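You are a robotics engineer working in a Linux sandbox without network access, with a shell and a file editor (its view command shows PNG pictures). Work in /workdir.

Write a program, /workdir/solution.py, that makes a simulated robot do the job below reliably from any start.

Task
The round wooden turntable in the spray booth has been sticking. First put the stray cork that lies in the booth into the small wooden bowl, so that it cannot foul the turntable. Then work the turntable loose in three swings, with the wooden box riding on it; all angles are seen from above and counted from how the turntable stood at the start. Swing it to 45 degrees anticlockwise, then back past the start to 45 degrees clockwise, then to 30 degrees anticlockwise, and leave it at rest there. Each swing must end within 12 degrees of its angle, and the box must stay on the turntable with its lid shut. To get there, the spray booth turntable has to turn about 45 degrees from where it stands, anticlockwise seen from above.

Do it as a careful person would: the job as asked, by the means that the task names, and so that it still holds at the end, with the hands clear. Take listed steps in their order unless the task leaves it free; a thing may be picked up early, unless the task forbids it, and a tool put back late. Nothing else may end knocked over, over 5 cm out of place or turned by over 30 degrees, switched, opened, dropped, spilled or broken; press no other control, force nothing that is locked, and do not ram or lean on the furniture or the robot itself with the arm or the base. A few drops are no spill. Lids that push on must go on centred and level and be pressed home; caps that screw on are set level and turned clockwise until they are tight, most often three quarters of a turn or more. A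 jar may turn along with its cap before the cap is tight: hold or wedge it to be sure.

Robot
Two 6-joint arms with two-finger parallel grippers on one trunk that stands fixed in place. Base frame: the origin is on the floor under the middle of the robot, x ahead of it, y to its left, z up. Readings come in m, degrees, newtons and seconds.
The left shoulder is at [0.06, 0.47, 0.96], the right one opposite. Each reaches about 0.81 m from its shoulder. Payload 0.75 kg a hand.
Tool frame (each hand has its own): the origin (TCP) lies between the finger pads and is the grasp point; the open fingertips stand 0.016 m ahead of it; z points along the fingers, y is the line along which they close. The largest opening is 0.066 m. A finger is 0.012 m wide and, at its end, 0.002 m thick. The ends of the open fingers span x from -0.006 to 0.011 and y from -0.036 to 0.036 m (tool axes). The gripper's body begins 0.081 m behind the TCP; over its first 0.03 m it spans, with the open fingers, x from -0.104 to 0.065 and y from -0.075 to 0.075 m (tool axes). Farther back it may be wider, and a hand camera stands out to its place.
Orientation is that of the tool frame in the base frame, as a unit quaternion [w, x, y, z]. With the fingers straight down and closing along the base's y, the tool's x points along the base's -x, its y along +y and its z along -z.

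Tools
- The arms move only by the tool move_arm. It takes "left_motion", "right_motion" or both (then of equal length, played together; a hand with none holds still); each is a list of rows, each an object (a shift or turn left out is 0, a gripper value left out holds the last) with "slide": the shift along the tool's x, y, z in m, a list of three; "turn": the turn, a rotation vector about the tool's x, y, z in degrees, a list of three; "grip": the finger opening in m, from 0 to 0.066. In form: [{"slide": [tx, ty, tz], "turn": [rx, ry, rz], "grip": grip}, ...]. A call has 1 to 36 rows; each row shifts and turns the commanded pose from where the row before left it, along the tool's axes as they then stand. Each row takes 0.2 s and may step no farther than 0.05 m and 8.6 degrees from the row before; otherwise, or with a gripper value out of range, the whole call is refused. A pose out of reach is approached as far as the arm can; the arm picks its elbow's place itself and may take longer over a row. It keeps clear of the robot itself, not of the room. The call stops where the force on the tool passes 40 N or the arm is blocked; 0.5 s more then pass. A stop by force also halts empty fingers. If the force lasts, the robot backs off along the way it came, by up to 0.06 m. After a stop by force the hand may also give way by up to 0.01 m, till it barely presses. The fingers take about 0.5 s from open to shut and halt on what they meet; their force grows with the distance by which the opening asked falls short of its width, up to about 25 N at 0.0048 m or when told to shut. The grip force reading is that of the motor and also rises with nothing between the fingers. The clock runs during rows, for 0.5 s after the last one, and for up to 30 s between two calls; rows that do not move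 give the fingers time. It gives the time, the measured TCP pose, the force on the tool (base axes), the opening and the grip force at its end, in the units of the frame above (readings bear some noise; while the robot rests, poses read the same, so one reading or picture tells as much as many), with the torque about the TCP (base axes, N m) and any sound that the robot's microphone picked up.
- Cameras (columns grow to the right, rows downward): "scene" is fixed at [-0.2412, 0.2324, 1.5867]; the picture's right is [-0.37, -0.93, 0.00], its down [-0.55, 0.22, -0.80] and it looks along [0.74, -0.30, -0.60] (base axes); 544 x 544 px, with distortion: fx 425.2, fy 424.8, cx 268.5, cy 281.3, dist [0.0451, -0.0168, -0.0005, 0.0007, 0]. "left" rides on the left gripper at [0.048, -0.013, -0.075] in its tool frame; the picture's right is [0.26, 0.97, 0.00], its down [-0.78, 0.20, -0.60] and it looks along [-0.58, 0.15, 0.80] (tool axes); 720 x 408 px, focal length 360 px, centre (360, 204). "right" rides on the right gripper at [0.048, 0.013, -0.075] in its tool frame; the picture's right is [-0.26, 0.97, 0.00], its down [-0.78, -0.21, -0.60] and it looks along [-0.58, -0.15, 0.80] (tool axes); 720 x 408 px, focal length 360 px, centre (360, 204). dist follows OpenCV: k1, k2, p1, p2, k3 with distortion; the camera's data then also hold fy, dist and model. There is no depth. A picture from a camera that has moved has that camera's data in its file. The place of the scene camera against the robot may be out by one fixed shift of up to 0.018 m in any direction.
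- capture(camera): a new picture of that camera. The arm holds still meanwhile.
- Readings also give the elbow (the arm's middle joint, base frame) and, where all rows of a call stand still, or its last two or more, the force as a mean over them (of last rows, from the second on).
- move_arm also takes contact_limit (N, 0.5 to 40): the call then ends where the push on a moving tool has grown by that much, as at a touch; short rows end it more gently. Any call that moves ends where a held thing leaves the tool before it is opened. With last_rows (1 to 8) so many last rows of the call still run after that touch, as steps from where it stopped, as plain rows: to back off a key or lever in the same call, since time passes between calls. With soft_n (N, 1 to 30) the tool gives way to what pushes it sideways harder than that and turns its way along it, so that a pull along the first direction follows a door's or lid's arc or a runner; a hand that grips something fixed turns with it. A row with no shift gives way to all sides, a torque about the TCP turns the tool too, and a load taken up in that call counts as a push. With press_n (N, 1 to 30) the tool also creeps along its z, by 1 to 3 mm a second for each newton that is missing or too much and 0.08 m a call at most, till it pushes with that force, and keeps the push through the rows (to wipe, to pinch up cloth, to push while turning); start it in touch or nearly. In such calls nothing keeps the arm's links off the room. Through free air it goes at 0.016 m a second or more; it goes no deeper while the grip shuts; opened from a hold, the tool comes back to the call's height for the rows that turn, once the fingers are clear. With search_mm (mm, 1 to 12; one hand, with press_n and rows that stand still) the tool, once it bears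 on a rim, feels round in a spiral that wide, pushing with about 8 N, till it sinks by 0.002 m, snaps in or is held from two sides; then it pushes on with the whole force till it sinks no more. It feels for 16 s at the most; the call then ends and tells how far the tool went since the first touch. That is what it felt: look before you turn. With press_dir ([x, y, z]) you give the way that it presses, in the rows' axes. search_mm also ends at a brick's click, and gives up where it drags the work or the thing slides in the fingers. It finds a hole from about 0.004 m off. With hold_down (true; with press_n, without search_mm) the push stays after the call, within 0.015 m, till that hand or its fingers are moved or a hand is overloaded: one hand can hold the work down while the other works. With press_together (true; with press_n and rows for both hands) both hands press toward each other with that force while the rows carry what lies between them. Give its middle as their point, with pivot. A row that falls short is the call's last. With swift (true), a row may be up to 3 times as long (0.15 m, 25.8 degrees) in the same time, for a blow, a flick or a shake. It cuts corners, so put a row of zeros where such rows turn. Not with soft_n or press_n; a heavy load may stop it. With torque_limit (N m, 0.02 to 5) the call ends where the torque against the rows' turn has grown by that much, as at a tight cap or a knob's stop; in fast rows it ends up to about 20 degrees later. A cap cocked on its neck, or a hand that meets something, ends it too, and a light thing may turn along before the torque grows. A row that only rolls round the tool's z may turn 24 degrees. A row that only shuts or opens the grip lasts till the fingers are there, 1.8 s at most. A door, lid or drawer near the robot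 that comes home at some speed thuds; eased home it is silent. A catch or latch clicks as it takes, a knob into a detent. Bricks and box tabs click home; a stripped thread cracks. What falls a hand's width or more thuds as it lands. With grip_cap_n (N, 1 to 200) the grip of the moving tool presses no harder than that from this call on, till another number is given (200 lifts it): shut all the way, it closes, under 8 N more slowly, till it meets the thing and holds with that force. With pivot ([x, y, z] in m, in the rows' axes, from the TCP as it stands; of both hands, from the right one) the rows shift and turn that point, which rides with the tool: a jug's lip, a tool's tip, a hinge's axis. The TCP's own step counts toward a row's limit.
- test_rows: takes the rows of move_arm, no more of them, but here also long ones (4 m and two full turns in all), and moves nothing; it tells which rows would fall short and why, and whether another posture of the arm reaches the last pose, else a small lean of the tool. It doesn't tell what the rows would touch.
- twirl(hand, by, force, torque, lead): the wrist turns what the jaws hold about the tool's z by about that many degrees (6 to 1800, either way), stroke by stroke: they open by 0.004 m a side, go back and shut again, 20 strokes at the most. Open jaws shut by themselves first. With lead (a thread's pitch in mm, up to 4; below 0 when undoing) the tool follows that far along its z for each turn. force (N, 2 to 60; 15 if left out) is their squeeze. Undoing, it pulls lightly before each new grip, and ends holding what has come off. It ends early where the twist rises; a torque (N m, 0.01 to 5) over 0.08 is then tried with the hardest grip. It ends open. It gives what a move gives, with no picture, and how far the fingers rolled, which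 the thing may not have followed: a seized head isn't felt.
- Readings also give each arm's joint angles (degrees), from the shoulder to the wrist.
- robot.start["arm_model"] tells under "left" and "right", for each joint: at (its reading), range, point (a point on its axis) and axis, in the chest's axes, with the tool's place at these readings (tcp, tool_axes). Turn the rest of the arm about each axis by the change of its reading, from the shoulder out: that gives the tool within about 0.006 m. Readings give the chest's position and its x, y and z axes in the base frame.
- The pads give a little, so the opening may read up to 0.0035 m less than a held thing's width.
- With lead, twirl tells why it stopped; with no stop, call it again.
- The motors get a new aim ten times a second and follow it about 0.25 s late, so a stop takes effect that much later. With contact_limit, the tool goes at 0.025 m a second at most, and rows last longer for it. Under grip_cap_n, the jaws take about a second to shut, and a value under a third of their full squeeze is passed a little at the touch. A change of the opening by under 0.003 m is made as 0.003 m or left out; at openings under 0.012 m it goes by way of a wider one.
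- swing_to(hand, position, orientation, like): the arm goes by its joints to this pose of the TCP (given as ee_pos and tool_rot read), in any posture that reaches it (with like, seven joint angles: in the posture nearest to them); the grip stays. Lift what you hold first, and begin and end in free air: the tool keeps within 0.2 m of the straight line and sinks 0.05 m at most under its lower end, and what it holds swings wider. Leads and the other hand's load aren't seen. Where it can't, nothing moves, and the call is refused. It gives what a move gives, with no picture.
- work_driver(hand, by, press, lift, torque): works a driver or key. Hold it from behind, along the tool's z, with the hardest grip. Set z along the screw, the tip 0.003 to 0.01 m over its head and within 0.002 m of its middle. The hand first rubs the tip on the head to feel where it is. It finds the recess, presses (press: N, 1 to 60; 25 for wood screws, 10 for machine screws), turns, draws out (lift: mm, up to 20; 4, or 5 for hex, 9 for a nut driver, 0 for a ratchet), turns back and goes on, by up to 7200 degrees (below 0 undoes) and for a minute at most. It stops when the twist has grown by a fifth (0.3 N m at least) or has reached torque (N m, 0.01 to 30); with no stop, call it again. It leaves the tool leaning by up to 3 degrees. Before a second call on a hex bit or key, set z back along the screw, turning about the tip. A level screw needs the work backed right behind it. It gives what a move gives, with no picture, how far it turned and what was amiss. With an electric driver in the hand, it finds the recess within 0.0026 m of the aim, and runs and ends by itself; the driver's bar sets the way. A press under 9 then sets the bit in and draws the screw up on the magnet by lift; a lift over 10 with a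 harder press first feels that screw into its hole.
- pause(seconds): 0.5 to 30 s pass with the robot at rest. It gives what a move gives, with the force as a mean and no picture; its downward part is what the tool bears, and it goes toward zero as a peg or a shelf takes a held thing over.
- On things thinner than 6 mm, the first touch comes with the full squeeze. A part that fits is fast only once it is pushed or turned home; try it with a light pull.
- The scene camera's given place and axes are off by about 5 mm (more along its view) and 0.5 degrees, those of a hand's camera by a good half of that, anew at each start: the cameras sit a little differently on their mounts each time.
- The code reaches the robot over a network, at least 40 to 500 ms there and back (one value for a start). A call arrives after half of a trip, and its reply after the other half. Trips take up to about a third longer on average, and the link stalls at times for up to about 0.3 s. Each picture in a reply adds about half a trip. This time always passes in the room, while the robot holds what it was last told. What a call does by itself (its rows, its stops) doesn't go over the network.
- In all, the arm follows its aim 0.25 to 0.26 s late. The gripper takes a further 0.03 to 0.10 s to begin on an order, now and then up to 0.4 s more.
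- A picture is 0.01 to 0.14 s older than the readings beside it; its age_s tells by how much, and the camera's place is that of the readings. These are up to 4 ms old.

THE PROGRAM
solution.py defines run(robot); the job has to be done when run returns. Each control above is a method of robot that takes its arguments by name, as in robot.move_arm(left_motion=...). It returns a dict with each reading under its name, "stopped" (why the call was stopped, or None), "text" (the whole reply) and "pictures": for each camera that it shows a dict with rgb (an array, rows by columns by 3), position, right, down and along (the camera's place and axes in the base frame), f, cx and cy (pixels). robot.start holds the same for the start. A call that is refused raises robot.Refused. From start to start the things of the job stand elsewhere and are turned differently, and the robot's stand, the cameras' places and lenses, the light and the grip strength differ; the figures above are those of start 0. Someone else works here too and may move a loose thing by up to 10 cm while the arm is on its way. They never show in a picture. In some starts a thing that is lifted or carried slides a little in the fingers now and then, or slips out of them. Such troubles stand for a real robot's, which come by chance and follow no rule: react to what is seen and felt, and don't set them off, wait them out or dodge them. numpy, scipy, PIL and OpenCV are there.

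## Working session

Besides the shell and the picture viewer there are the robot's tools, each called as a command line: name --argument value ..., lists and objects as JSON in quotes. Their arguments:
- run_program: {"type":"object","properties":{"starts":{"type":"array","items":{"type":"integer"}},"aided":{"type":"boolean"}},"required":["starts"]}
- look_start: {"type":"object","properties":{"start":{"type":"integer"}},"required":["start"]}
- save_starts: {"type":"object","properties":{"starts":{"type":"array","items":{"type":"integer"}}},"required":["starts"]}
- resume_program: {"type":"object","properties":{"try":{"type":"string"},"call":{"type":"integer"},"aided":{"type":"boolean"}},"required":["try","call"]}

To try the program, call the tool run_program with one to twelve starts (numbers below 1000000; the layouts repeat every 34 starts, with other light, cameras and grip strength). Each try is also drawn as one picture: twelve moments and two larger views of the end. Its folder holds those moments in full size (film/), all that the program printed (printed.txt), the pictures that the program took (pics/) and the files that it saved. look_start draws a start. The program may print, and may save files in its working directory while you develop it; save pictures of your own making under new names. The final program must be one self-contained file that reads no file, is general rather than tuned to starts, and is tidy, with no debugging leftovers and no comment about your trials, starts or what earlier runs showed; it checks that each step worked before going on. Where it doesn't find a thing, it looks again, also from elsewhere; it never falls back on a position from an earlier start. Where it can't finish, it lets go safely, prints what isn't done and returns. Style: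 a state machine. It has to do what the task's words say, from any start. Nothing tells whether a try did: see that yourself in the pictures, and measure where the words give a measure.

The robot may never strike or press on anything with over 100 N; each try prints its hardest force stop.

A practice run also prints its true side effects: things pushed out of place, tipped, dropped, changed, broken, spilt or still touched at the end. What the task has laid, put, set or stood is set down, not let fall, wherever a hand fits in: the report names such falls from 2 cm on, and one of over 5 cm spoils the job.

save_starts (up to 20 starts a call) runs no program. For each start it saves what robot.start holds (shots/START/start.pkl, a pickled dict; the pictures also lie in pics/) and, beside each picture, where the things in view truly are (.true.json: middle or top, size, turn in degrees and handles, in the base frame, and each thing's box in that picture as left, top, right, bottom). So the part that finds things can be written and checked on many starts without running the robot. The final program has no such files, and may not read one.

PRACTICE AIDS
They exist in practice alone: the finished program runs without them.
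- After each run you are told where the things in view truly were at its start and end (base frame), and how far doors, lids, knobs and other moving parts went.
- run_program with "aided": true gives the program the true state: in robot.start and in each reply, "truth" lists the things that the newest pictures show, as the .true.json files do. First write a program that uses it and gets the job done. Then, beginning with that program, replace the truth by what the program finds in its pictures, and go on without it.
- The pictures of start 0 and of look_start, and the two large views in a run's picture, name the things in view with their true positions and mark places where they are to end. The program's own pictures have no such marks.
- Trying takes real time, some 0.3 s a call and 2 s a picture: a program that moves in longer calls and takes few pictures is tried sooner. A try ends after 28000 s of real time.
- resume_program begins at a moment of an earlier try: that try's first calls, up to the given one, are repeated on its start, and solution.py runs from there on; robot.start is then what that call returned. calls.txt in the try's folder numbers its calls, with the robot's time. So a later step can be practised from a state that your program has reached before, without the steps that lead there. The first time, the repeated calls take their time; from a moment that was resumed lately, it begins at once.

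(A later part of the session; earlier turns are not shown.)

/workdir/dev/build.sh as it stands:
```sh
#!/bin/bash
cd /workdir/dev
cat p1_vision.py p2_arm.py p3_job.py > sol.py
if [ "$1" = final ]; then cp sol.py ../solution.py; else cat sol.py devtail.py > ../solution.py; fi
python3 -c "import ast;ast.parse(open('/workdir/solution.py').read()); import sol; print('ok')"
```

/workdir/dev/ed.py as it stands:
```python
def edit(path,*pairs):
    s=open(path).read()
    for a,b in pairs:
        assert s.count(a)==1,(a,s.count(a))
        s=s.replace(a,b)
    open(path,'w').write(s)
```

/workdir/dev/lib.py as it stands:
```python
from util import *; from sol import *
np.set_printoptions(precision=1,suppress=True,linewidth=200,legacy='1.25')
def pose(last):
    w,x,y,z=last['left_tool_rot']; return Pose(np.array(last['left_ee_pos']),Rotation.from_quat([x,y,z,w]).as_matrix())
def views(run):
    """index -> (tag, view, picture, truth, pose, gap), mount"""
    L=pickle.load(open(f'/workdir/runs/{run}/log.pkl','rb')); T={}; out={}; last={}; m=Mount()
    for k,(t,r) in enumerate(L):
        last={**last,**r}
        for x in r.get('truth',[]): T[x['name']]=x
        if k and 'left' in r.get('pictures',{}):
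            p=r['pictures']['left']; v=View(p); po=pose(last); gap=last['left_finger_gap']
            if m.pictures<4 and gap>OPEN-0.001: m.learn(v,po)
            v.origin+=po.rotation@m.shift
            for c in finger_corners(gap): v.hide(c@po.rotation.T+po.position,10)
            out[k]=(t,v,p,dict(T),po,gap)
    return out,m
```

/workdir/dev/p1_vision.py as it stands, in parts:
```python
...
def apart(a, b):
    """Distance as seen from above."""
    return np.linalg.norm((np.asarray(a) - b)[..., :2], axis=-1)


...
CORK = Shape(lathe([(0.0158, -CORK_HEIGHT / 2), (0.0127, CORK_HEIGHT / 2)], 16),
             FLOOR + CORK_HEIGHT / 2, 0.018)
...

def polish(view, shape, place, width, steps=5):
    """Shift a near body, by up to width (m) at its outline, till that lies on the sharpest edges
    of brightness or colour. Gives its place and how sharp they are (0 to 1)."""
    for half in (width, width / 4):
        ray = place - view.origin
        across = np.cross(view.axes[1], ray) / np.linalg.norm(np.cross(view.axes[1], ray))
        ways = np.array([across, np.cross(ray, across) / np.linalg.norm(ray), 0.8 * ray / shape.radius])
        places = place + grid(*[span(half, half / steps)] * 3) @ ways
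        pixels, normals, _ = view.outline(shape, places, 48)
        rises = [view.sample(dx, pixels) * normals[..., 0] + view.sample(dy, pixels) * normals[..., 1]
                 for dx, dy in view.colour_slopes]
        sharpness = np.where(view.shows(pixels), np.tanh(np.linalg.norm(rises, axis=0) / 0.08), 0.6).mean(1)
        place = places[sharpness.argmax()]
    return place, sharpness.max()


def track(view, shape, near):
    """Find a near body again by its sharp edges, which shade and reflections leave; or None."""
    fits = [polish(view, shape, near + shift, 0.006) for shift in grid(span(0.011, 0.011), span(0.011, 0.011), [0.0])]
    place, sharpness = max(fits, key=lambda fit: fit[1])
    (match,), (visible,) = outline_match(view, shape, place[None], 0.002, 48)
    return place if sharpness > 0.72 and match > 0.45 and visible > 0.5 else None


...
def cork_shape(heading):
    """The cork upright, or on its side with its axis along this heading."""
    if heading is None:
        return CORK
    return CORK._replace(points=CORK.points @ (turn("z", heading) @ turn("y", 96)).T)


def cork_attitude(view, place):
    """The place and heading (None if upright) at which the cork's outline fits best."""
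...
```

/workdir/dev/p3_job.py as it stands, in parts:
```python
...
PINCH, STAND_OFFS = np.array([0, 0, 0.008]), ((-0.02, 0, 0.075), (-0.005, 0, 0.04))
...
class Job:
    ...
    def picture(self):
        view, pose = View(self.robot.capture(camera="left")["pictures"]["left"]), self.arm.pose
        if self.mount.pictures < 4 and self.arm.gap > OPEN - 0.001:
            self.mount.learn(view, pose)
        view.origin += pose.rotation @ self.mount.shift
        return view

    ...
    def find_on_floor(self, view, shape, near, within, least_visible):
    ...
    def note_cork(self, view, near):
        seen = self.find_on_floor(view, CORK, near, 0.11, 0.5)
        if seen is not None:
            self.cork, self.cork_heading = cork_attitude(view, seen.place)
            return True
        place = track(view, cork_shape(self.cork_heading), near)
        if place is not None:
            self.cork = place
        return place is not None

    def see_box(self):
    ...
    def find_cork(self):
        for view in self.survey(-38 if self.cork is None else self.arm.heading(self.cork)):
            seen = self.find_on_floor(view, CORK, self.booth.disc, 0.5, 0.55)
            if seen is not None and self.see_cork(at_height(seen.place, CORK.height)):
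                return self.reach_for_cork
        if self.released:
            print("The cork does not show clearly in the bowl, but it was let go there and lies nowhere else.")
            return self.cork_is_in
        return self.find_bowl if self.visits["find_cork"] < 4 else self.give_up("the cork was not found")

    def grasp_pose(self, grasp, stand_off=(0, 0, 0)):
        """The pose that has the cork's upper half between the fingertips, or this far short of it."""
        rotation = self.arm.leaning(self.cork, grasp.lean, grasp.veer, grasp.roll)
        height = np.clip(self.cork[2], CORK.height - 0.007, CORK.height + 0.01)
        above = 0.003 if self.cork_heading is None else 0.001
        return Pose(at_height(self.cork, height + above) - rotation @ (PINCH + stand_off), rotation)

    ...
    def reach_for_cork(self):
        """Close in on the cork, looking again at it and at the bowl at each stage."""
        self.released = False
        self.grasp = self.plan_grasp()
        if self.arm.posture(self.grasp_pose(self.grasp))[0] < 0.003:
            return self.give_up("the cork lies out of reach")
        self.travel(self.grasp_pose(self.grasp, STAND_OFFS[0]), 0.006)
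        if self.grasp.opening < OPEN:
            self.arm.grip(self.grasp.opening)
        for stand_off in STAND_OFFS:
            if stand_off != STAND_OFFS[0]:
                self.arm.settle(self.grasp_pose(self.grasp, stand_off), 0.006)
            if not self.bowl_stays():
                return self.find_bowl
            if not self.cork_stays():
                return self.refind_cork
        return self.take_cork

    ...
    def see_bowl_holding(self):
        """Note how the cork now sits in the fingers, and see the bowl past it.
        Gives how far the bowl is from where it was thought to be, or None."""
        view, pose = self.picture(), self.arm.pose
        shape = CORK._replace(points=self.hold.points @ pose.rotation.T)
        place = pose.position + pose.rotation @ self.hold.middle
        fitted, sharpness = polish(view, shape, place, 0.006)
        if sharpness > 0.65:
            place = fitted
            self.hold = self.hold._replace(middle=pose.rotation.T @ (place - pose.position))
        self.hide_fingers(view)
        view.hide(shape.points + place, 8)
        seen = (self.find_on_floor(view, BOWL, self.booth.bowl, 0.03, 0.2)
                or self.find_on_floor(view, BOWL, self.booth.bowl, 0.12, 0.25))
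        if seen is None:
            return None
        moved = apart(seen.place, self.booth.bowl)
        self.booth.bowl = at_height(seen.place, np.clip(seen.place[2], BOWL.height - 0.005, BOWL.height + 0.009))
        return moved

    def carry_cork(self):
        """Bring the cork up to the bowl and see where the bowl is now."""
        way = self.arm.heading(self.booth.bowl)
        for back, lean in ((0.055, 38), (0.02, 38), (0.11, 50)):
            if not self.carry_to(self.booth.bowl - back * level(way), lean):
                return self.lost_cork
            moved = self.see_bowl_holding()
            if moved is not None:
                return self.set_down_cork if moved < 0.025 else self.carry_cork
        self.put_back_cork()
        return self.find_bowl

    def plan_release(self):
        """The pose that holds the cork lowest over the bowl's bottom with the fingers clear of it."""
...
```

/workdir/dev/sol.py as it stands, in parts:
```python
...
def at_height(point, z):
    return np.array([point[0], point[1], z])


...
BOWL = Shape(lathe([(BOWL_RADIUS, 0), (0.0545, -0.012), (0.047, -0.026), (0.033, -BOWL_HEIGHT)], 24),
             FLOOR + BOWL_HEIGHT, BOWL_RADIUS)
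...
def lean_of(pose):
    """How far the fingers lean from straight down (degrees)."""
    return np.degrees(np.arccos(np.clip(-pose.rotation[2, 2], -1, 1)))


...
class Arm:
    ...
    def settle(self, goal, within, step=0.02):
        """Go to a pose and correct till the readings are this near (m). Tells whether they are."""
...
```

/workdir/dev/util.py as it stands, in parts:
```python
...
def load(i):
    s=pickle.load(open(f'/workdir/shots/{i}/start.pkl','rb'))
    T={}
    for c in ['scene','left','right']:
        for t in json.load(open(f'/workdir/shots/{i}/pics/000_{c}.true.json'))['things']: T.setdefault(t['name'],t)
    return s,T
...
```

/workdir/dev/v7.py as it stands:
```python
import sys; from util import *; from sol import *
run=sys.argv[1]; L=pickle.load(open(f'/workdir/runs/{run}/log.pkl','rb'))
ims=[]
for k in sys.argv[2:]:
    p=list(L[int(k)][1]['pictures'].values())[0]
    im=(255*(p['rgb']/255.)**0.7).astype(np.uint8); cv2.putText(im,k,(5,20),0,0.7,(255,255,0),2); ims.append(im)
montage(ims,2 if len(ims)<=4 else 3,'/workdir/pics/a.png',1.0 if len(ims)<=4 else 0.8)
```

run_program --starts '[3411,3401,3412,3402]' --aided true

```text
start 3411: the program ran to its end; ended at 165 s after 94 calls; force stops 0; side effects: none; picture: runs/016_start3411/film.png
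truly, at the start (base frame, m): bottle cork middle [0.623, -0.019, 0.887], turned -30.0 degrees; nut bowl middle [0.461, -0.068, 0.891], turned -137.0 degrees; spray booth turntable middle [0.64, 0.25, 0.906], turned to 0.0 degrees (shut 0.0, open 360.0); settled paint tin middle [0.42, -0.45, 0.927], turned -90.0 degrees; resin inlay tile middle [0.43, -0.85, 0.888], turned -82.0 degrees; curing box door middle [0.629, -0.855, 1.066], turned to 0.0 degrees (shut 0.0, open 110.0); tin shaker door middle [0.629, -0.454, 1.101], turned to 0.0 degrees (shut 0.0, open 110.0); curing box start button middle [0.634, -0.828, 0.906], slid to -0.0 (shut 0.0, open 0.004); tin shaker stop button middle [0.634, -0.472, 0.912], slid to -0.0 (shut 0.0, open 0.004); spray booth fan switch middle [0.331, -0.18, 1.156], turned to -0.0 degrees (shut 0.0, open 50.0); curing box stop button middle [0.634, -0.872, 0.906], slid to -0.0 (shut 0.0, open 0.004); keepsake box lid middle [0.638, 0.25, 0.996], turned to -0.0 degrees (shut 0.0, open 100.0); keepsake box middle [0.64, 0.25, 0.954], turned -90.0 degrees
truly, at the end (base frame, m): bottle cork middle [0.465, -0.064, 0.894], turned -64.0 degrees; nut bowl middle [0.461, -0.068, 0.891], turned -137.0 degrees; spray booth turntable middle [0.64, 0.25, 0.906], turned to 31.2 degrees (shut 0.0, open 360.0); settled paint tin middle [0.42, -0.45, 0.927], turned -90.0 degrees; resin inlay tile middle [0.43, -0.85, 0.888], turned -82.0 degrees; curing box door middle [0.629, -0.855, 1.066], turned to 0.0 degrees (shut 0.0, open 110.0); tin shaker door middle [0.629, -0.454, 1.101], turned to 0.0 degrees (shut 0.0, open 110.0); curing box start button middle [0.634, -0.828, 0.906], slid to -0.0 (shut 0.0, open 0.004); tin shaker stop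 button middle [0.634, -0.472, 0.912], slid to -0.0 (shut 0.0, open 0.004); keepsake box lid middle [0.638, 0.249, 0.996], turned to -0.0 degrees (shut 0.0, open 100.0); curing box stop button middle [0.634, -0.872, 0.906], slid to -0.0 (shut 0.0, open 0.004); keepsake box middle [0.64, 0.25, 0.954], turned -59.0 degrees
truly, parts that move: spray booth turntable turns from 0 (shut) to 360 (open) degrees: 0 at the start, -47.4 to 47.2 on the way, 31.2 at the end; curing box door turns from 0 (shut) to 110 (open) degrees: 0 at the start, 0 to 0 on the way, 0 at the end; tin shaker door turns from 0 (shut) to 110 (open) degrees: 0 at the start, 0 to 0 on the way, 0 at the end; curing box start button slides from 0 (shut) to 4 (open) mm: -0 at the start, -0 to -0 on the way, -0 at the end; tin shaker stop button slides from 0 (shut) to 4 (open) mm: -0 at the start, -0 to -0 on the way, -0 at the end; spray booth fan switch turns from 0 (shut) to 50 (open) degrees: -0 at the start, -0 to -0 on the way, -0 at the end; curing box stop button slides from 0 (shut) to 4 (open) mm: -0 at the start, -0 to -0 on the way, -0 at the end; keepsake box lid turns from 0 (shut) to 100 (open) degrees: -0 at the start, -0 to -0 on the way, -0 at the end
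The swing to 45 degrees ended at 46.
The swing to -45 degrees ended at -46.
The swing to 30 degrees ended at 32.
Done: the cork is in the bowl and the turntable has made its three swings.

start 3401: the program ran to its end; ended at 144 s after 81 calls; force stops 0; side effects: none; picture: runs/016_start3401/film.png
truly, at the start (base frame, m): bottle cork middle [0.492, 0.167, 0.887], turned 138.0 degrees; nut bowl middle [0.607, -0.007, 0.891], turned 122.0 degrees; spray booth turntable middle [0.69, 0.25, 0.906], turned to 0.0 degrees (shut 0.0, open 360.0); settled paint tin middle [0.47, -0.45, 0.927], turned -90.0 degrees; spray booth fan switch middle [0.381, -0.18, 1.156], turned to -0.0 degrees (shut 0.0, open 50.0); tin shaker door middle [0.679, -0.454, 1.101], turned to 0.0 degrees (shut 0.0, open 110.0); keepsake box lid middle [0.688, 0.25, 0.996], turned to -0.0 degrees (shut 0.0, open 100.0)
truly, at the end (base frame, m): bottle cork middle [0.631, -0.01, 0.899], turned 128.0 degrees; nut bowl middle [0.607, -0.007, 0.891], turned 122.0 degrees; spray booth turntable middle [0.69, 0.25, 0.906], turned to 28.7 degrees (shut 0.0, open 360.0); settled paint tin middle [0.47, -0.45, 0.927], turned -90.0 degrees; spray booth fan switch middle [0.381, -0.18, 1.156], turned to -0.0 degrees (shut 0.0, open 50.0); keepsake box lid middle [0.688, 0.249, 0.996], turned to -0.0 degrees (shut 0.0, open 100.0); tin shaker door middle [0.679, -0.454, 1.101], turned to 0.0 degrees (shut 0.0, open 110.0); keepsake box middle [0.69, 0.25, 0.954], turned -61.0 degrees
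truly, parts that move: spray booth turntable turns from 0 (shut) to 360 (open) degrees: 0 at the start, -47 to 48.3 on the way, 28.7 at the end; spray booth fan switch turns from 0 (shut) to 50 (open) degrees: -0 at the start, -0 to -0 on the way, -0 at the end; tin shaker door turns from 0 (shut) to 110 (open) degrees: 0 at the start, 0 to 0 on the way, 0 at the end; keepsake box lid turns from 0 (shut) to 100 (open) degrees: -0 at the start, -0 to -0 on the way, -0 at the end; lacquer spray can button slides from 0 (shut) to 3 (open) mm: -0 at the start, -0 to -0 on the way, -0 at the end; tin shaker start button slides from 0 (shut) to 4 (open) mm: -0 at the start, -0 to -0 on the way, -0 at the end
The swing to 45 degrees ended at 48.
The swing to -45 degrees ended at -44.
The swing to 30 degrees ended at 31.
Done: the cork is in the bowl and the turntable has made its three swings.

start 3412: the program ran to its end; ended at 137 s after 78 calls; force stops 0; side effects: none; picture: runs/016_start3412/film.png
truly, at the start (base frame, m): bottle cork middle [0.518, 0.073, 0.887], turned -126.0 degrees; nut bowl middle [0.568, -0.058, 0.891], turned 148.0 degrees; spray booth turntable middle [0.69, 0.25, 0.906], turned to 0.0 degrees (shut 0.0, open 360.0); keepsake box lid middle [0.688, 0.25, 0.996], turned to -0.0 degrees (shut 0.0, open 100.0); keepsake box middle [0.69, 0.25, 0.954], turned -90.0 degrees
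truly, at the end (base frame, m): bottle cork middle [0.578, -0.063, 0.894], turned -130.0 degrees; nut bowl middle [0.568, -0.058, 0.891], turned 148.0 degrees; spray booth turntable middle [0.69, 0.25, 0.906], turned to 25.8 degrees (shut 0.0, open 360.0); spray booth fan switch middle [0.381, -0.18, 1.156], turned to -0.0 degrees (shut 0.0, open 50.0); keepsake box lid middle [0.688, 0.249, 0.996], turned to -0.0 degrees (shut 0.0, open 100.0); keepsake box middle [0.69, 0.25, 0.954], turned -64.0 degrees; settled paint tin middle [0.47, -0.45, 0.927], turned -90.0 degrees
truly, parts that move: spray booth turntable turns from 0 (shut) to 360 (open) degrees: 0 at the start, -46.6 to 45.5 on the way, 25.8 at the end; keepsake box lid turns from 0 (shut) to 100 (open) degrees: -0 at the start, -0 to -0 on the way, -0 at the end; lacquer spray can button slides from 0 (shut) to 3 (open) mm: -0 at the start, -0 to -0 on the way, -0 at the end; spray booth fan switch turns from 0 (shut) to 50 (open) degrees: -0 at the start, -0 to -0 on the way, -0 at the end; tin shaker door turns from 0 (shut) to 110 (open) degrees: 0 at the start, 0 to 0 on the way, 0 at the end
The swing to 45 degrees ended at 43.
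The swing to -45 degrees ended at -42.
The swing to 30 degrees ended at 28.
Done: the cork is in the bowl and the turntable has made its three swings.

start 3402: the program ran to its end; ended at 161 s after 87 calls; force stops 0; side effects: none; picture: runs/016_start3402/film.png
truly, at the start (base frame, m): bottle cork middle [0.58, 0.046, 0.887], turned -115.0 degrees; nut bowl middle [0.577, -0.079, 0.891], turned -172.0 degrees; spray booth turntable middle [0.74, 0.25, 0.906], turned to 0.0 degrees (shut 0.0, open 360.0); spray booth fan switch middle [0.431, -0.18, 1.156], turned to -0.0 degrees (shut 0.0, open 50.0)
truly, at the end (base frame, m): bottle cork middle [0.558, -0.083, 0.897], turned -132.0 degrees; nut bowl middle [0.575, -0.08, 0.891], turned -172.0 degrees; spray booth turntable middle [0.74, 0.25, 0.906], turned to 30.0 degrees (shut 0.0, open 360.0); spray booth fan switch middle [0.431, -0.18, 1.156], turned to -0.0 degrees (shut 0.0, open 50.0); keepsake box lid middle [0.738, 0.249, 0.996], turned to -0.0 degrees (shut 0.0, open 100.0); keepsake box middle [0.74, 0.25, 0.954], turned -60.0 degrees; settled paint tin middle [0.52, -0.45, 0.927], turned -90.0 degrees
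truly, parts that move: spray booth turntable turns from 0 (shut) to 360 (open) degrees: 0 at the start, -49 to 47.6 on the way, 30 at the end; spray booth fan switch turns from 0 (shut) to 50 (open) degrees: -0 at the start, -0 to -0 on the way, -0 at the end; keepsake box lid turns from 0 (shut) to 100 (open) degrees: -0 at the start, -0 to -0 on the way, -0 at the end; lacquer spray can button slides from 0 (shut) to 3 (open) mm: -0 at the start, -0 to -0 on the way, -0 at the end
The swing to 45 degrees ended at 45.
The swing to -45 degrees ended at -45.
The swing to 30 degrees ended at 29.
Done: the cork is in the bowl and the turntable has made its three swings.
```

```bash
cd /workdir; for s in 3411 3402; do echo == $s; grep -E "^[0-9]+ cap" runs/016_start$s/trace.txt | awk '{print $1, $3}' | sed -E 's/\/look_at//; s/\/look\/picture//; s/take_cork\/take_cork/take/; s/reach_for_cork/reach/; s/\/look_from_afar//' | sed -n '5,28p' | tr '\n' ';'; echo; done;  for s in 3401 3402; do echo == $s; sed -n '/cap carry_cork/,/cap check_cork/p' runs/016_start$s/trace.txt | grep -v '#   err' | sed -E 's/look_at\///; s/look\/picture//; s/array//g' | cut -c1-150; grep "# see_bowl " runs/016_start$s/trace.txt; done
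```

```text
== 3411
11 find_bowl/survey;13 find_bowl/see_bowl;15 find_cork/survey;17 find_cork/see_cork;20 reach/bowl_stays;21 reach/cork_stays;23 reach/bowl_stays;24 reach/cork_stays;26 take/cork_stays;31 refind_cork/see_cork;33 find_cork/survey;35 find_cork/see_cork;39 reach/bowl_stays;40 reach/cork_stays;42 reach/bowl_stays;43 reach/cork_stays;45 take/cork_stays;51 carry_cork/see_bowl_holding/picture;53 set_down_cork/see_bowl_holding/picture;62 check_cork/see_bowl;64 note_box/update_angle/see_box;74 measure_swing/update_angle/see_box;84 measure_swing/update_angle/see_box;94 measure_swing/update_angle/see_box;
== 3402
12 find_bowl/survey;14 find_bowl/see_bowl;16 find_cork/survey;18 find_cork/see_cork;21 reach/bowl_stays;22 reach/cork_stays;26 refind_cork/see_cork;29 reach/bowl_stays;30 reach/cork_stays;32 reach/bowl_stays;33 reach/cork_stays;35 take/cork_stays;37 take/cork_stays;43 carry_cork/see_bowl_holding/picture;46 set_down_cork/see_bowl_holding/picture;55 check_cork/see_bowl;57 note_box/update_angle/see_box;67 measure_swing/update_angle/see_box;77 measure_swing/update_angle/see_box;87 measure_swing/update_angle/see_box;
== 3401
36 cap carry_cork/see_bowl_holding/picture | cork [0.555, 0.037, 0.934] 12 bowl [0.607, -0.007, 0.891] tt 0.0
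# see_bowl_holding (0.0130290749189851, ([ 0.6009, -0.0203,  0.9175]), ([0.0073, 0.0001, 0.0093]))
# plan_release (([ 0.5987, -0.0184,  0.9253]), 53, 'drop', 0.006)
37 move set_down_cork/settle [0.5993, -0.0156, 0.9549] F [-21.9, 20.5, -2.1] 0.028  t 59.9
38 cap set_down_cork/see_bowl_holding/picture | cork [0.609, -0.004, 0.936] 27 bowl [0.607, -0.007, 0.891] tt 0.0
# see_bowl_holding (0.019383837013770683, ([ 0.6203, -0.0202,  0.9155]), ([ 0.0067, -0.0001,  0.009 ]))
# plan_release (([ 0.6173, -0.0175,  0.9249]), 58, 'drop', 0.008)
39 move set_down_cork/settle [0.6169, -0.0172, 0.9348] F [-13.7, 11.0, 2.9] 0.028  t 61.9
40 move set_down_cork/settle [0.6193, -0.0182, 0.9289] F [6.9, -5.3, 6.7] 0.028  t 63.0
41 move set_down_cork/let_go/grip [0.6193, -0.018, 0.928] F [6.6, -5.8, 5.6] 0.0368  t 64.3
42 move set_down_cork/let_go [0.6027, -0.0069, 0.9669] F [21.8, -21.0, -2.7] 0.0368  t 66.3
43 move check_cork/see_bowl/travel/rise [0.5455, 0.0422, 1.064] F [17.3, -15.7, 1.3] 0.0368  t 68.5
44 move check_cork/see_bowl/travel [0.5313, 0.0589, 1.058] F [-23.6, 18.9, -11.7] 0.0368  t 70.3
45 move check_cork/see_bowl/travel [0.5298, 0.0589, 1.0107] F [-22.0, 18.2, -8.8] 0.0368  t 71.7
46 move check_cork/see_bowl/open_hand/grip [0.5293, 0.0579, 1.0108] F [-24.1, 18.9, -10.1] 0.066  t 72.7
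47 cap check_cork/see_bowl/ | cork [0.631, -0.01, 0.899] 25 bowl [0.607, -0.007, 0.891] tt 0.0
# see_bowl (None, None)
# see_bowl (False, array([ 0.5955, -0.0084,  0.909 ]))
# see_bowl (True, array([ 0.5967, -0.0067,  0.909 ]))
== 3402
43 cap carry_cork/see_bowl_holding/picture | cork [0.542, -0.04, 0.948] 10 bowl [0.577, -0.079, 0.891] tt 0.0
# see_bowl_holding (0.002281900845270572, ([ 0.5776, -0.0816,  0.9133]), ([ 0.0071, -0.0034, -0.006 ]))
# plan_release (([ 0.5803, -0.0796,  0.9269]), 65, 'drop', 0.022)
44 move set_down_cork/settle [0.5797, -0.077, 0.9518] F [-20.6, 20.0, 0.5] 0.0298  t 72.0
45 move set_down_cork/settle [0.5816, -0.0797, 0.9442] F [-17.6, 22.3, 1.4] 0.0298  t 73.1
46 cap set_down_cork/see_bowl_holding/picture | cork [0.584, -0.081, 0.937] 11 bowl [0.577, -0.079, 0.891] tt 0.0
# see_bowl_holding (0.023276676653295286, ([ 0.5543, -0.0818,  0.9177]), ([-0.0023,  0.0008,  0.0046]))
# plan_release (([ 0.553 , -0.0816,  0.9241]), 53, 'drop', 0.02)
47 move set_down_cork/settle [0.5514, -0.082, 0.9392] F [-22.1, 24.9, -1.1] 0.0298  t 75.1
48 move set_down_cork/settle [0.5537, -0.0826, 0.9251] F [3.4, -3.9, 5.9] 0.0298  t 76.3
49 move set_down_cork/let_go/grip [0.553, -0.0823, 0.9224] F [-12.1, 12.8, 3.3] 0.0388  t 77.7
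50 move set_down_cork/let_go [0.5392, -0.0665, 0.9567] F [19.4, -23.6, -1.5] 0.0388  t 79.8
51 move check_cork/see_bowl/travel/rise [0.4907, -0.0116, 1.0639] F [15.5, -18.3, 1.5] 0.0388  t 82.3
52 move check_cork/see_bowl/travel [0.4738, 0.0075, 1.0623] F [-17.8, 18.8, -9.1] 0.0388  t 83.7
53 move check_cork/see_bowl/travel [0.4747, 0.0087, 1.0123] F [-6.1, 5.3, 1.0] 0.0388  t 85.3
54 move check_cork/see_bowl/open_hand/grip [0.4749, 0.0092, 1.0094] F [-19.0, 20.6, -7.6] 0.0656  t 86.4
55 cap check_cork/see_bowl/ | cork [0.558, -0.083, 0.897] 13 bowl [0.575, -0.08, 0.891] tt 0.0
# see_bowl (False, array([ 0.5758, -0.0802,  0.909 ]))
# see_bowl (True, array([ 0.5725, -0.0815,  0.909 ]))
```

```bash
cd /workdir/dev && cat > a5.py <<'E'
from lib import *
import glob,re
A={'carry':[], 'set_d':[]}
for d in sorted(glob.glob('/workdir/runs/01[1-9]_start*')):
    L=pickle.load(open(d+'/log.pkl','rb')); lines=open(d+'/trace.txt').read().splitlines()
    for i,l in enumerate(lines):
        m=re.match(r'(\d+) cap (\w{5}).*see_bowl_holding',l)
        if not m: continue
        k=int(m.group(1)); r=eval(lines[i+1].split(' ',2)[2].replace('array','np.array'))
        if r[0] is None: continue
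        last={}; T={}
        for t,x in L[:k+1]:
            last={**last,**x}
            for y in x.get('truth',[]): T[y['name']]=y
        po=pose(last); est=r[1]-(po.position+po.rotation@r[2])
        tr=at_height(T['nut bowl']['centre'],BOWL.height)-np.array(T['bottle cork']['centre'])
        e=1000*(est-tr); A[m.group(2)].append(e)
        if np.linalg.norm(e[:2])>10 or abs(e[2])>8: print(d[-14:],k,m.group(2),e,round(lean_of(po)),1000*r[2])
for k,a in A.items():
    a=np.array(a); print(k,len(a),a.mean(0),a.std(0),np.percentile(np.linalg.norm(a[:,:2],axis=1),[50,90,100]))
E
python3 a5.py; cd /workdir; sed -n '/^26 cap/,/^35 cap/p' runs/016_start3411/trace.txt | grep -E "cap|note_cork" | sed -E 's/look_at\///; s/look\/picture//; s/array//g'| cut -c1-150;  sed -n '/^18 cap/,/^43 cap/p' runs/016_start3402/trace.txt | grep -E "cap|note_cork|plan_g|grip" | grep -v bowl_stays | sed -E 's/look_at\///; s/look\/picture//; s/array//g'| cut -c1-130; cd dev; python3 v7.py 016_start3402 37 43 46 55
```

```text
uns/011_start1 33 set_d [11.8  2.9 -1. ] 50 [ 0.6 -0.4  5.1]
ns/011_start17 30 set_d [-19.1   0.4   3. ] 51 [-0.1  1.2 10.6]
ns/011_start21 31 set_d [-10.8   2.   -0.1] 46 [0.3 0.4 8.4]
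ns/012_start15 67 set_d [6.6 9.1 1.7] 46 [-0.1 -3.7  7.5]
uns/012_start2 56 set_d [-17.6   1.6   2.5] 60 [4.1 0.9 5.9]
uns/012_start4 51 carry [-6.8  7.4  1.4] 38 [ 4.5 -0.4 14.5]
ns/013_start36 58 set_d [-18.4   1.2   2.5] 59 [-1.  -0.4  8.9]
ns/014_start37 30 carry [  8.5 -16.8  -6.6] 38 [ 6.8 -0.2  6.9]
ns/014_start48 40 carry [10.6  3.  -5. ] 38 [ 3.6  0.2 10.2]
/015_start3401 62 set_d [11.6  3.6  0.6] 50 [ 1.5 -0.1  9. ]
/015_start3402 34 set_d [-14.8   1.1   1.5] 58 [ 2.   0.6 10.8]
/015_start3409 32 set_d [-14.8   3.7   1.4] 50 [-1.9  0.3 15.2]
/015_start3410 30 set_d [-12.5   0.4   2.1] 50 [ 2.7  1.2 10.4]
/015_start3416 28 carry [  2.8 -10.9  -8.1] 37 [4.3 0.4 9.7]
/015_start3416 30 set_d [18.   1.5 -2.1] 45 [4.3 0.4 9.7]
/015_start3417 30 set_d [-18.9   0.1   3.6] 54 [2.1 1.2 9.2]
/016_start3401 38 set_d [20.8  0.5 -1.6] 52 [ 6.7 -0.1  9. ]
/016_start3402 43 carry [10.9 -5.8 -1.1] 44 [ 7.1 -3.4 -6. ]
/016_start3402 46 set_d [-24.4  -0.9   1.3] 66 [-2.3  0.8  4.6]
carry 44 [-0.9  0.4 -0.4] [3.8 4.3 2.8] [ 3.2  9.8 18.9]
set_d 37 [-2.5  1.7  0.1] [10.5  2.5  1.7] [ 7.3 18.6 24.5]
26 cap take_cork/take_cork/cork_stays/ | cork [0.623, -0.019, 0.887] 0 bowl [0.461, -0.068, 0.891] tt 0.0
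# note_cork (True, ([ 0.6792, -0.0809,  0.8888]), None, 'tool', ([-0.0481,  0.0026,  0.0682]))
31 cap refind_cork/see_cork/ | cork [0.623, -0.019, 0.887] 0 bowl [0.461, -0.068, 0.891] tt 0.0
# note_cork (False, ([ 0.6792, -0.0809,  0.8888]), None, 'tool', 0)
33 cap find_cork/survey/ | cork [0.623, -0.019, 0.887] 0 bowl [0.461, -0.068, 0.891] tt 0.0
35 cap find_cork/see_cork/ | cork [0.623, -0.019, 0.887] 0 bowl [0.461, -0.068, 0.891] tt 0.0
18 cap find_cork/see_cork/ | cork [0.58, 0.046, 0.887] 0 bowl [0.577, -0.079, 0.891] tt 0.0
# note_cork (True, ([0.5823, 0.0404, 0.8906]), None, 'tool', ([-0.0431,  0.0103,  0.1165]))
# plan_grasp (Grasp(lean=30.0, veer=0.0, roll=0.0, opening=0.066), 0.033, 0.006)
22 cap reach_for_cork/cork_stays/ | cork [0.68, 0.037, 0.887] 0 bowl [0.577, -0.079, 0.891] tt 0.0
# note_cork (True, ([0.6792, 0.0371, 0.8936]), None, 'tool', ([-0.0917,  0.059 ,  0.1191]))
26 cap refind_cork/see_cork/ | cork [0.68, 0.037, 0.887] 0 bowl [0.577, -0.079, 0.891] tt 0.0
# note_cork (True, ([0.681 , 0.0342, 0.894 ]), None, 'tool', ([-0.0081,  0.0168,  0.1324]))
# plan_grasp (Grasp(lean=54.0, veer=15.0, roll=0.0, opening=0.052), 0.006, 0.003)
28 move reach_for_cork/grip [0.5999, 0.0641, 0.9209] F [-0.5, 1.7, 3.5] 0.052  t 52.1
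30 cap reach_for_cork/cork_stays/ | cork [0.68, 0.037, 0.887] 0 bowl [0.577, -0.079, 0.891] tt 0.0
# note_cork (True, ([0.6787, 0.0347, 0.8916]), None, 'tool', ([-0.0258, -0.0001,  0.0853]))
33 cap reach_for_cork/cork_stays/ | cork [0.68, 0.037, 0.887] 0 bowl [0.577, -0.079, 0.891] tt 0.0
# note_cork (True, ([0.6799, 0.0345, 0.892 ]), None, 'tool', ([-0.0041, -0.0035,  0.0514]))
35 cap take_cork/take_cork/cork_stays/ | cork [0.68, 0.037, 0.887] 0 bowl [0.577, -0.079, 0.891] tt 0.0
# note_cork (True, ([0.6828, 0.0342, 0.8919]), None, 'tool', ([-0.0017,  0.0002,  0.0101]))
37 cap take_cork/take_cork/cork_stays/ | cork [0.68, 0.037, 0.887] 0 bowl [0.577, -0.079, 0.891] tt 0.0
# note_cork (True, ([0.683 , 0.034 , 0.8917]), None, 'tool', ([0.0052, 0.0007, 0.0109]))
38 move take_cork/take_cork/grip [0.6776, 0.0354, 0.8927] F [18.9, -19.0, 1.7] 0.0299  t 63.6
39 move take_cork/take_cork/grip [0.6785, 0.0358, 0.9028] F [-19.2, 18.0, 1.9] 0.0298  t 64.5
43 cap carry_cork/see_bowl_holding/picture | cork [0.542, -0.04, 0.948] 10 bowl [0.577, -0.079, 0.891] tt 0.0
```

View /workdir/pics/a.png

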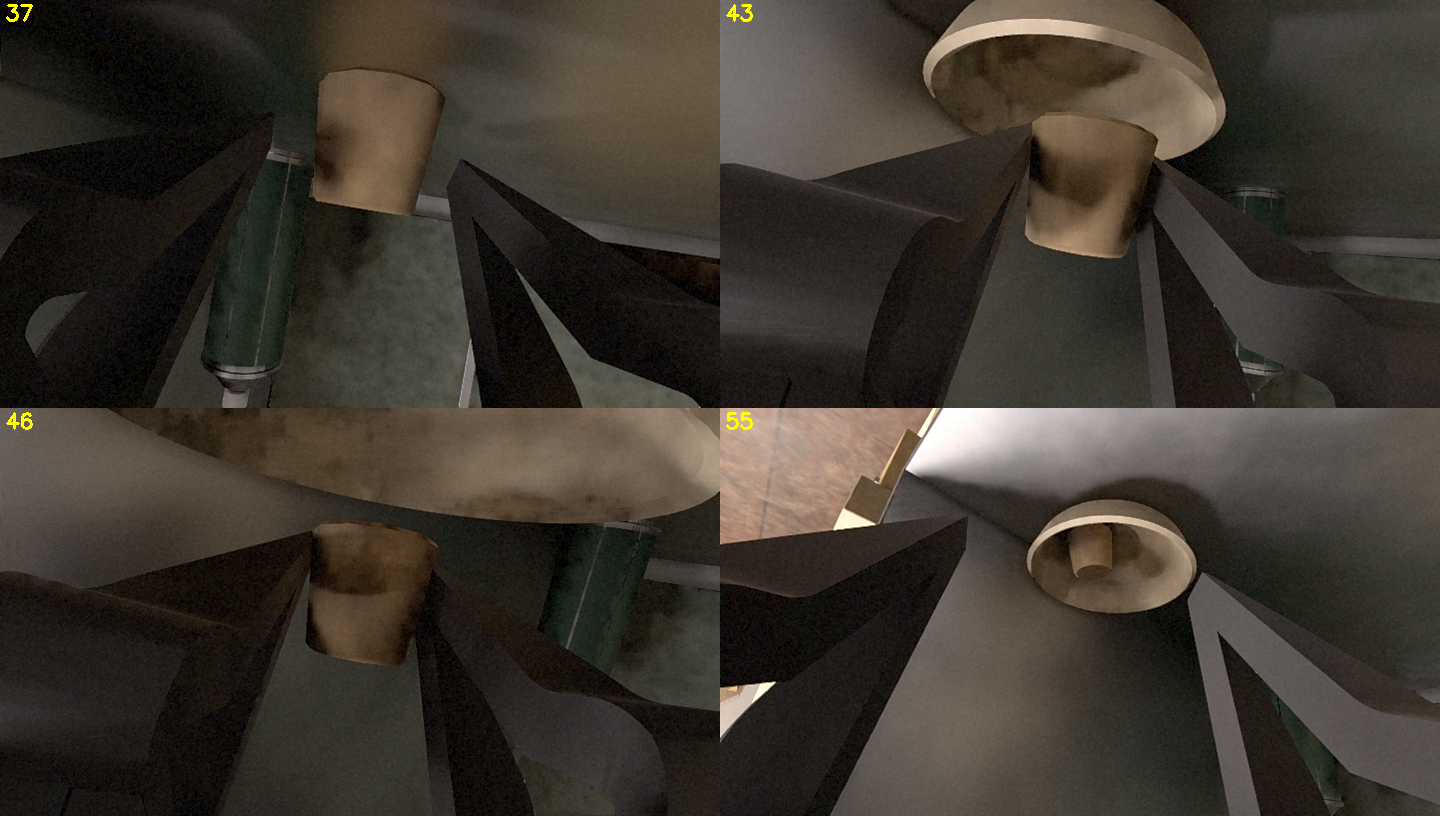

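```bash
cd /workdir/dev && python3 - <<'E'
from ed import edit
edit('p3_job.py',
('''        seen = self.find_on_floor(view, CORK, near, 0.11, 0.5)
        if seen is not None:
            self.cork, self.cork_heading = cork_attitude(view, seen.place)
            return True
        place = track(view, cork_shape(self.cork_heading), near)
        if place is not None:
            self.cork = place
        return place is not None
''','''        """Note the cork's place and how it lies. Tells whether it shows in this picture."""
        seen = self.find_on_floor(view, CORK, near, 0.11, 0.5)
        if seen is None or apart(seen.place, near) > 0.025:
            place = track(view, cork_shape(self.cork_heading), near)
            if place is not None:
                self.cork = place
                return True
        if seen is not None:
            self.cork, self.cork_heading = cork_attitude(view, seen.place)
        return seen is not None
'''),
('''        moved = self.see_bowl_holding()
        if moved is not None and moved > 0.025:
            return self.carry_cork
        release = self.plan_release()
''','''        bowl, moved = self.booth.bowl, self.see_bowl_holding()
        if moved is not None and moved > 0.035 and self.visits["set_down_cork"] < 4:
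            return self.carry_cork
        self.booth.bowl = bowl  # too little of the rim shows from here to place it better
        release = self.plan_release()
'''),
("fitted, sharpness = polish(view, shape, place, 0.006)", "fitted, sharpness = polish(view, shape, place, 0.007, deep=0.2)"))
edit('p1_vision.py',
('''def polish(view, shape, place, width, steps=5):
    """Shift a near body, by up to width (m) at its outline, till that lies on the sharpest edges
    of brightness or colour. Gives its place and how sharp they are (0 to 1)."""''',
'''def polish(view, shape, place, width, steps=5, deep=0.8):
    """Shift a near body till its outline lies on the sharpest edges of brightness or colour. The
    outline may move by width (m), and grow or shrink by the part of that given as deep.
    Gives the place and how sharp the edges are (0 to 1)."""'''),
("0.8 * ray / shape.radius", "deep * ray / shape.radius"))
E
./build.sh; cat > a6.py <<'E'
from lib import *
import glob,re
for d in sorted(glob.glob('/workdir/runs/01[1-9]_start*')):
    L=pickle.load(open(d+'/log.pkl','rb')); last={}; prev=None
    for k,(t,x) in enumerate(L):
        last={**last,**x}; p=np.array(last['left_ee_pos'])
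        if 'grip' in t and ('take_cork' in t or 'let_go' in t or 'reach_for' in t) and np.linalg.norm(p-prev)>0.0045: print(d[-14:],k,t[-30:],1000*(p-prev),round(apart(p,np.array([.06,.47,0])),3))
        prev=p
E
python3 a6.py
```

```text
ok
ns/011_start16 34 move set_down_cork/let_go/grip [-0.6 -0.5 -4.6] 0.699
ns/012_start15 60 move take_cork/grip [-2.1  2.1 -3.7] 0.657
/015_start3419 28 move take_cork/take_cork/grip [ 1.5  1.5 -4.9] 0.722
/016_start3402 38 move take_cork/take_cork/grip [ 0.3  0.2 -9.6] 0.755
/016_start3402 39 move take_cork/take_cork/grip [ 0.9  0.4 10.1] 0.756
```

```bash
cd /workdir/dev && python3 - <<'E'
from ed import edit
edit('p3_job.py',
('''            if stand_off != STAND_OFFS[0]:
                self.arm.settle(self.grasp_pose(self.grasp, stand_off), 0.006)
''','''            self.arm.settle(self.grasp_pose(self.grasp, stand_off), 0.006)
'''))
E
./build.sh; head -5 devtail.py
```

```text
ok


DROP = 0
FAKE_BOWL = 0
_run = run
```

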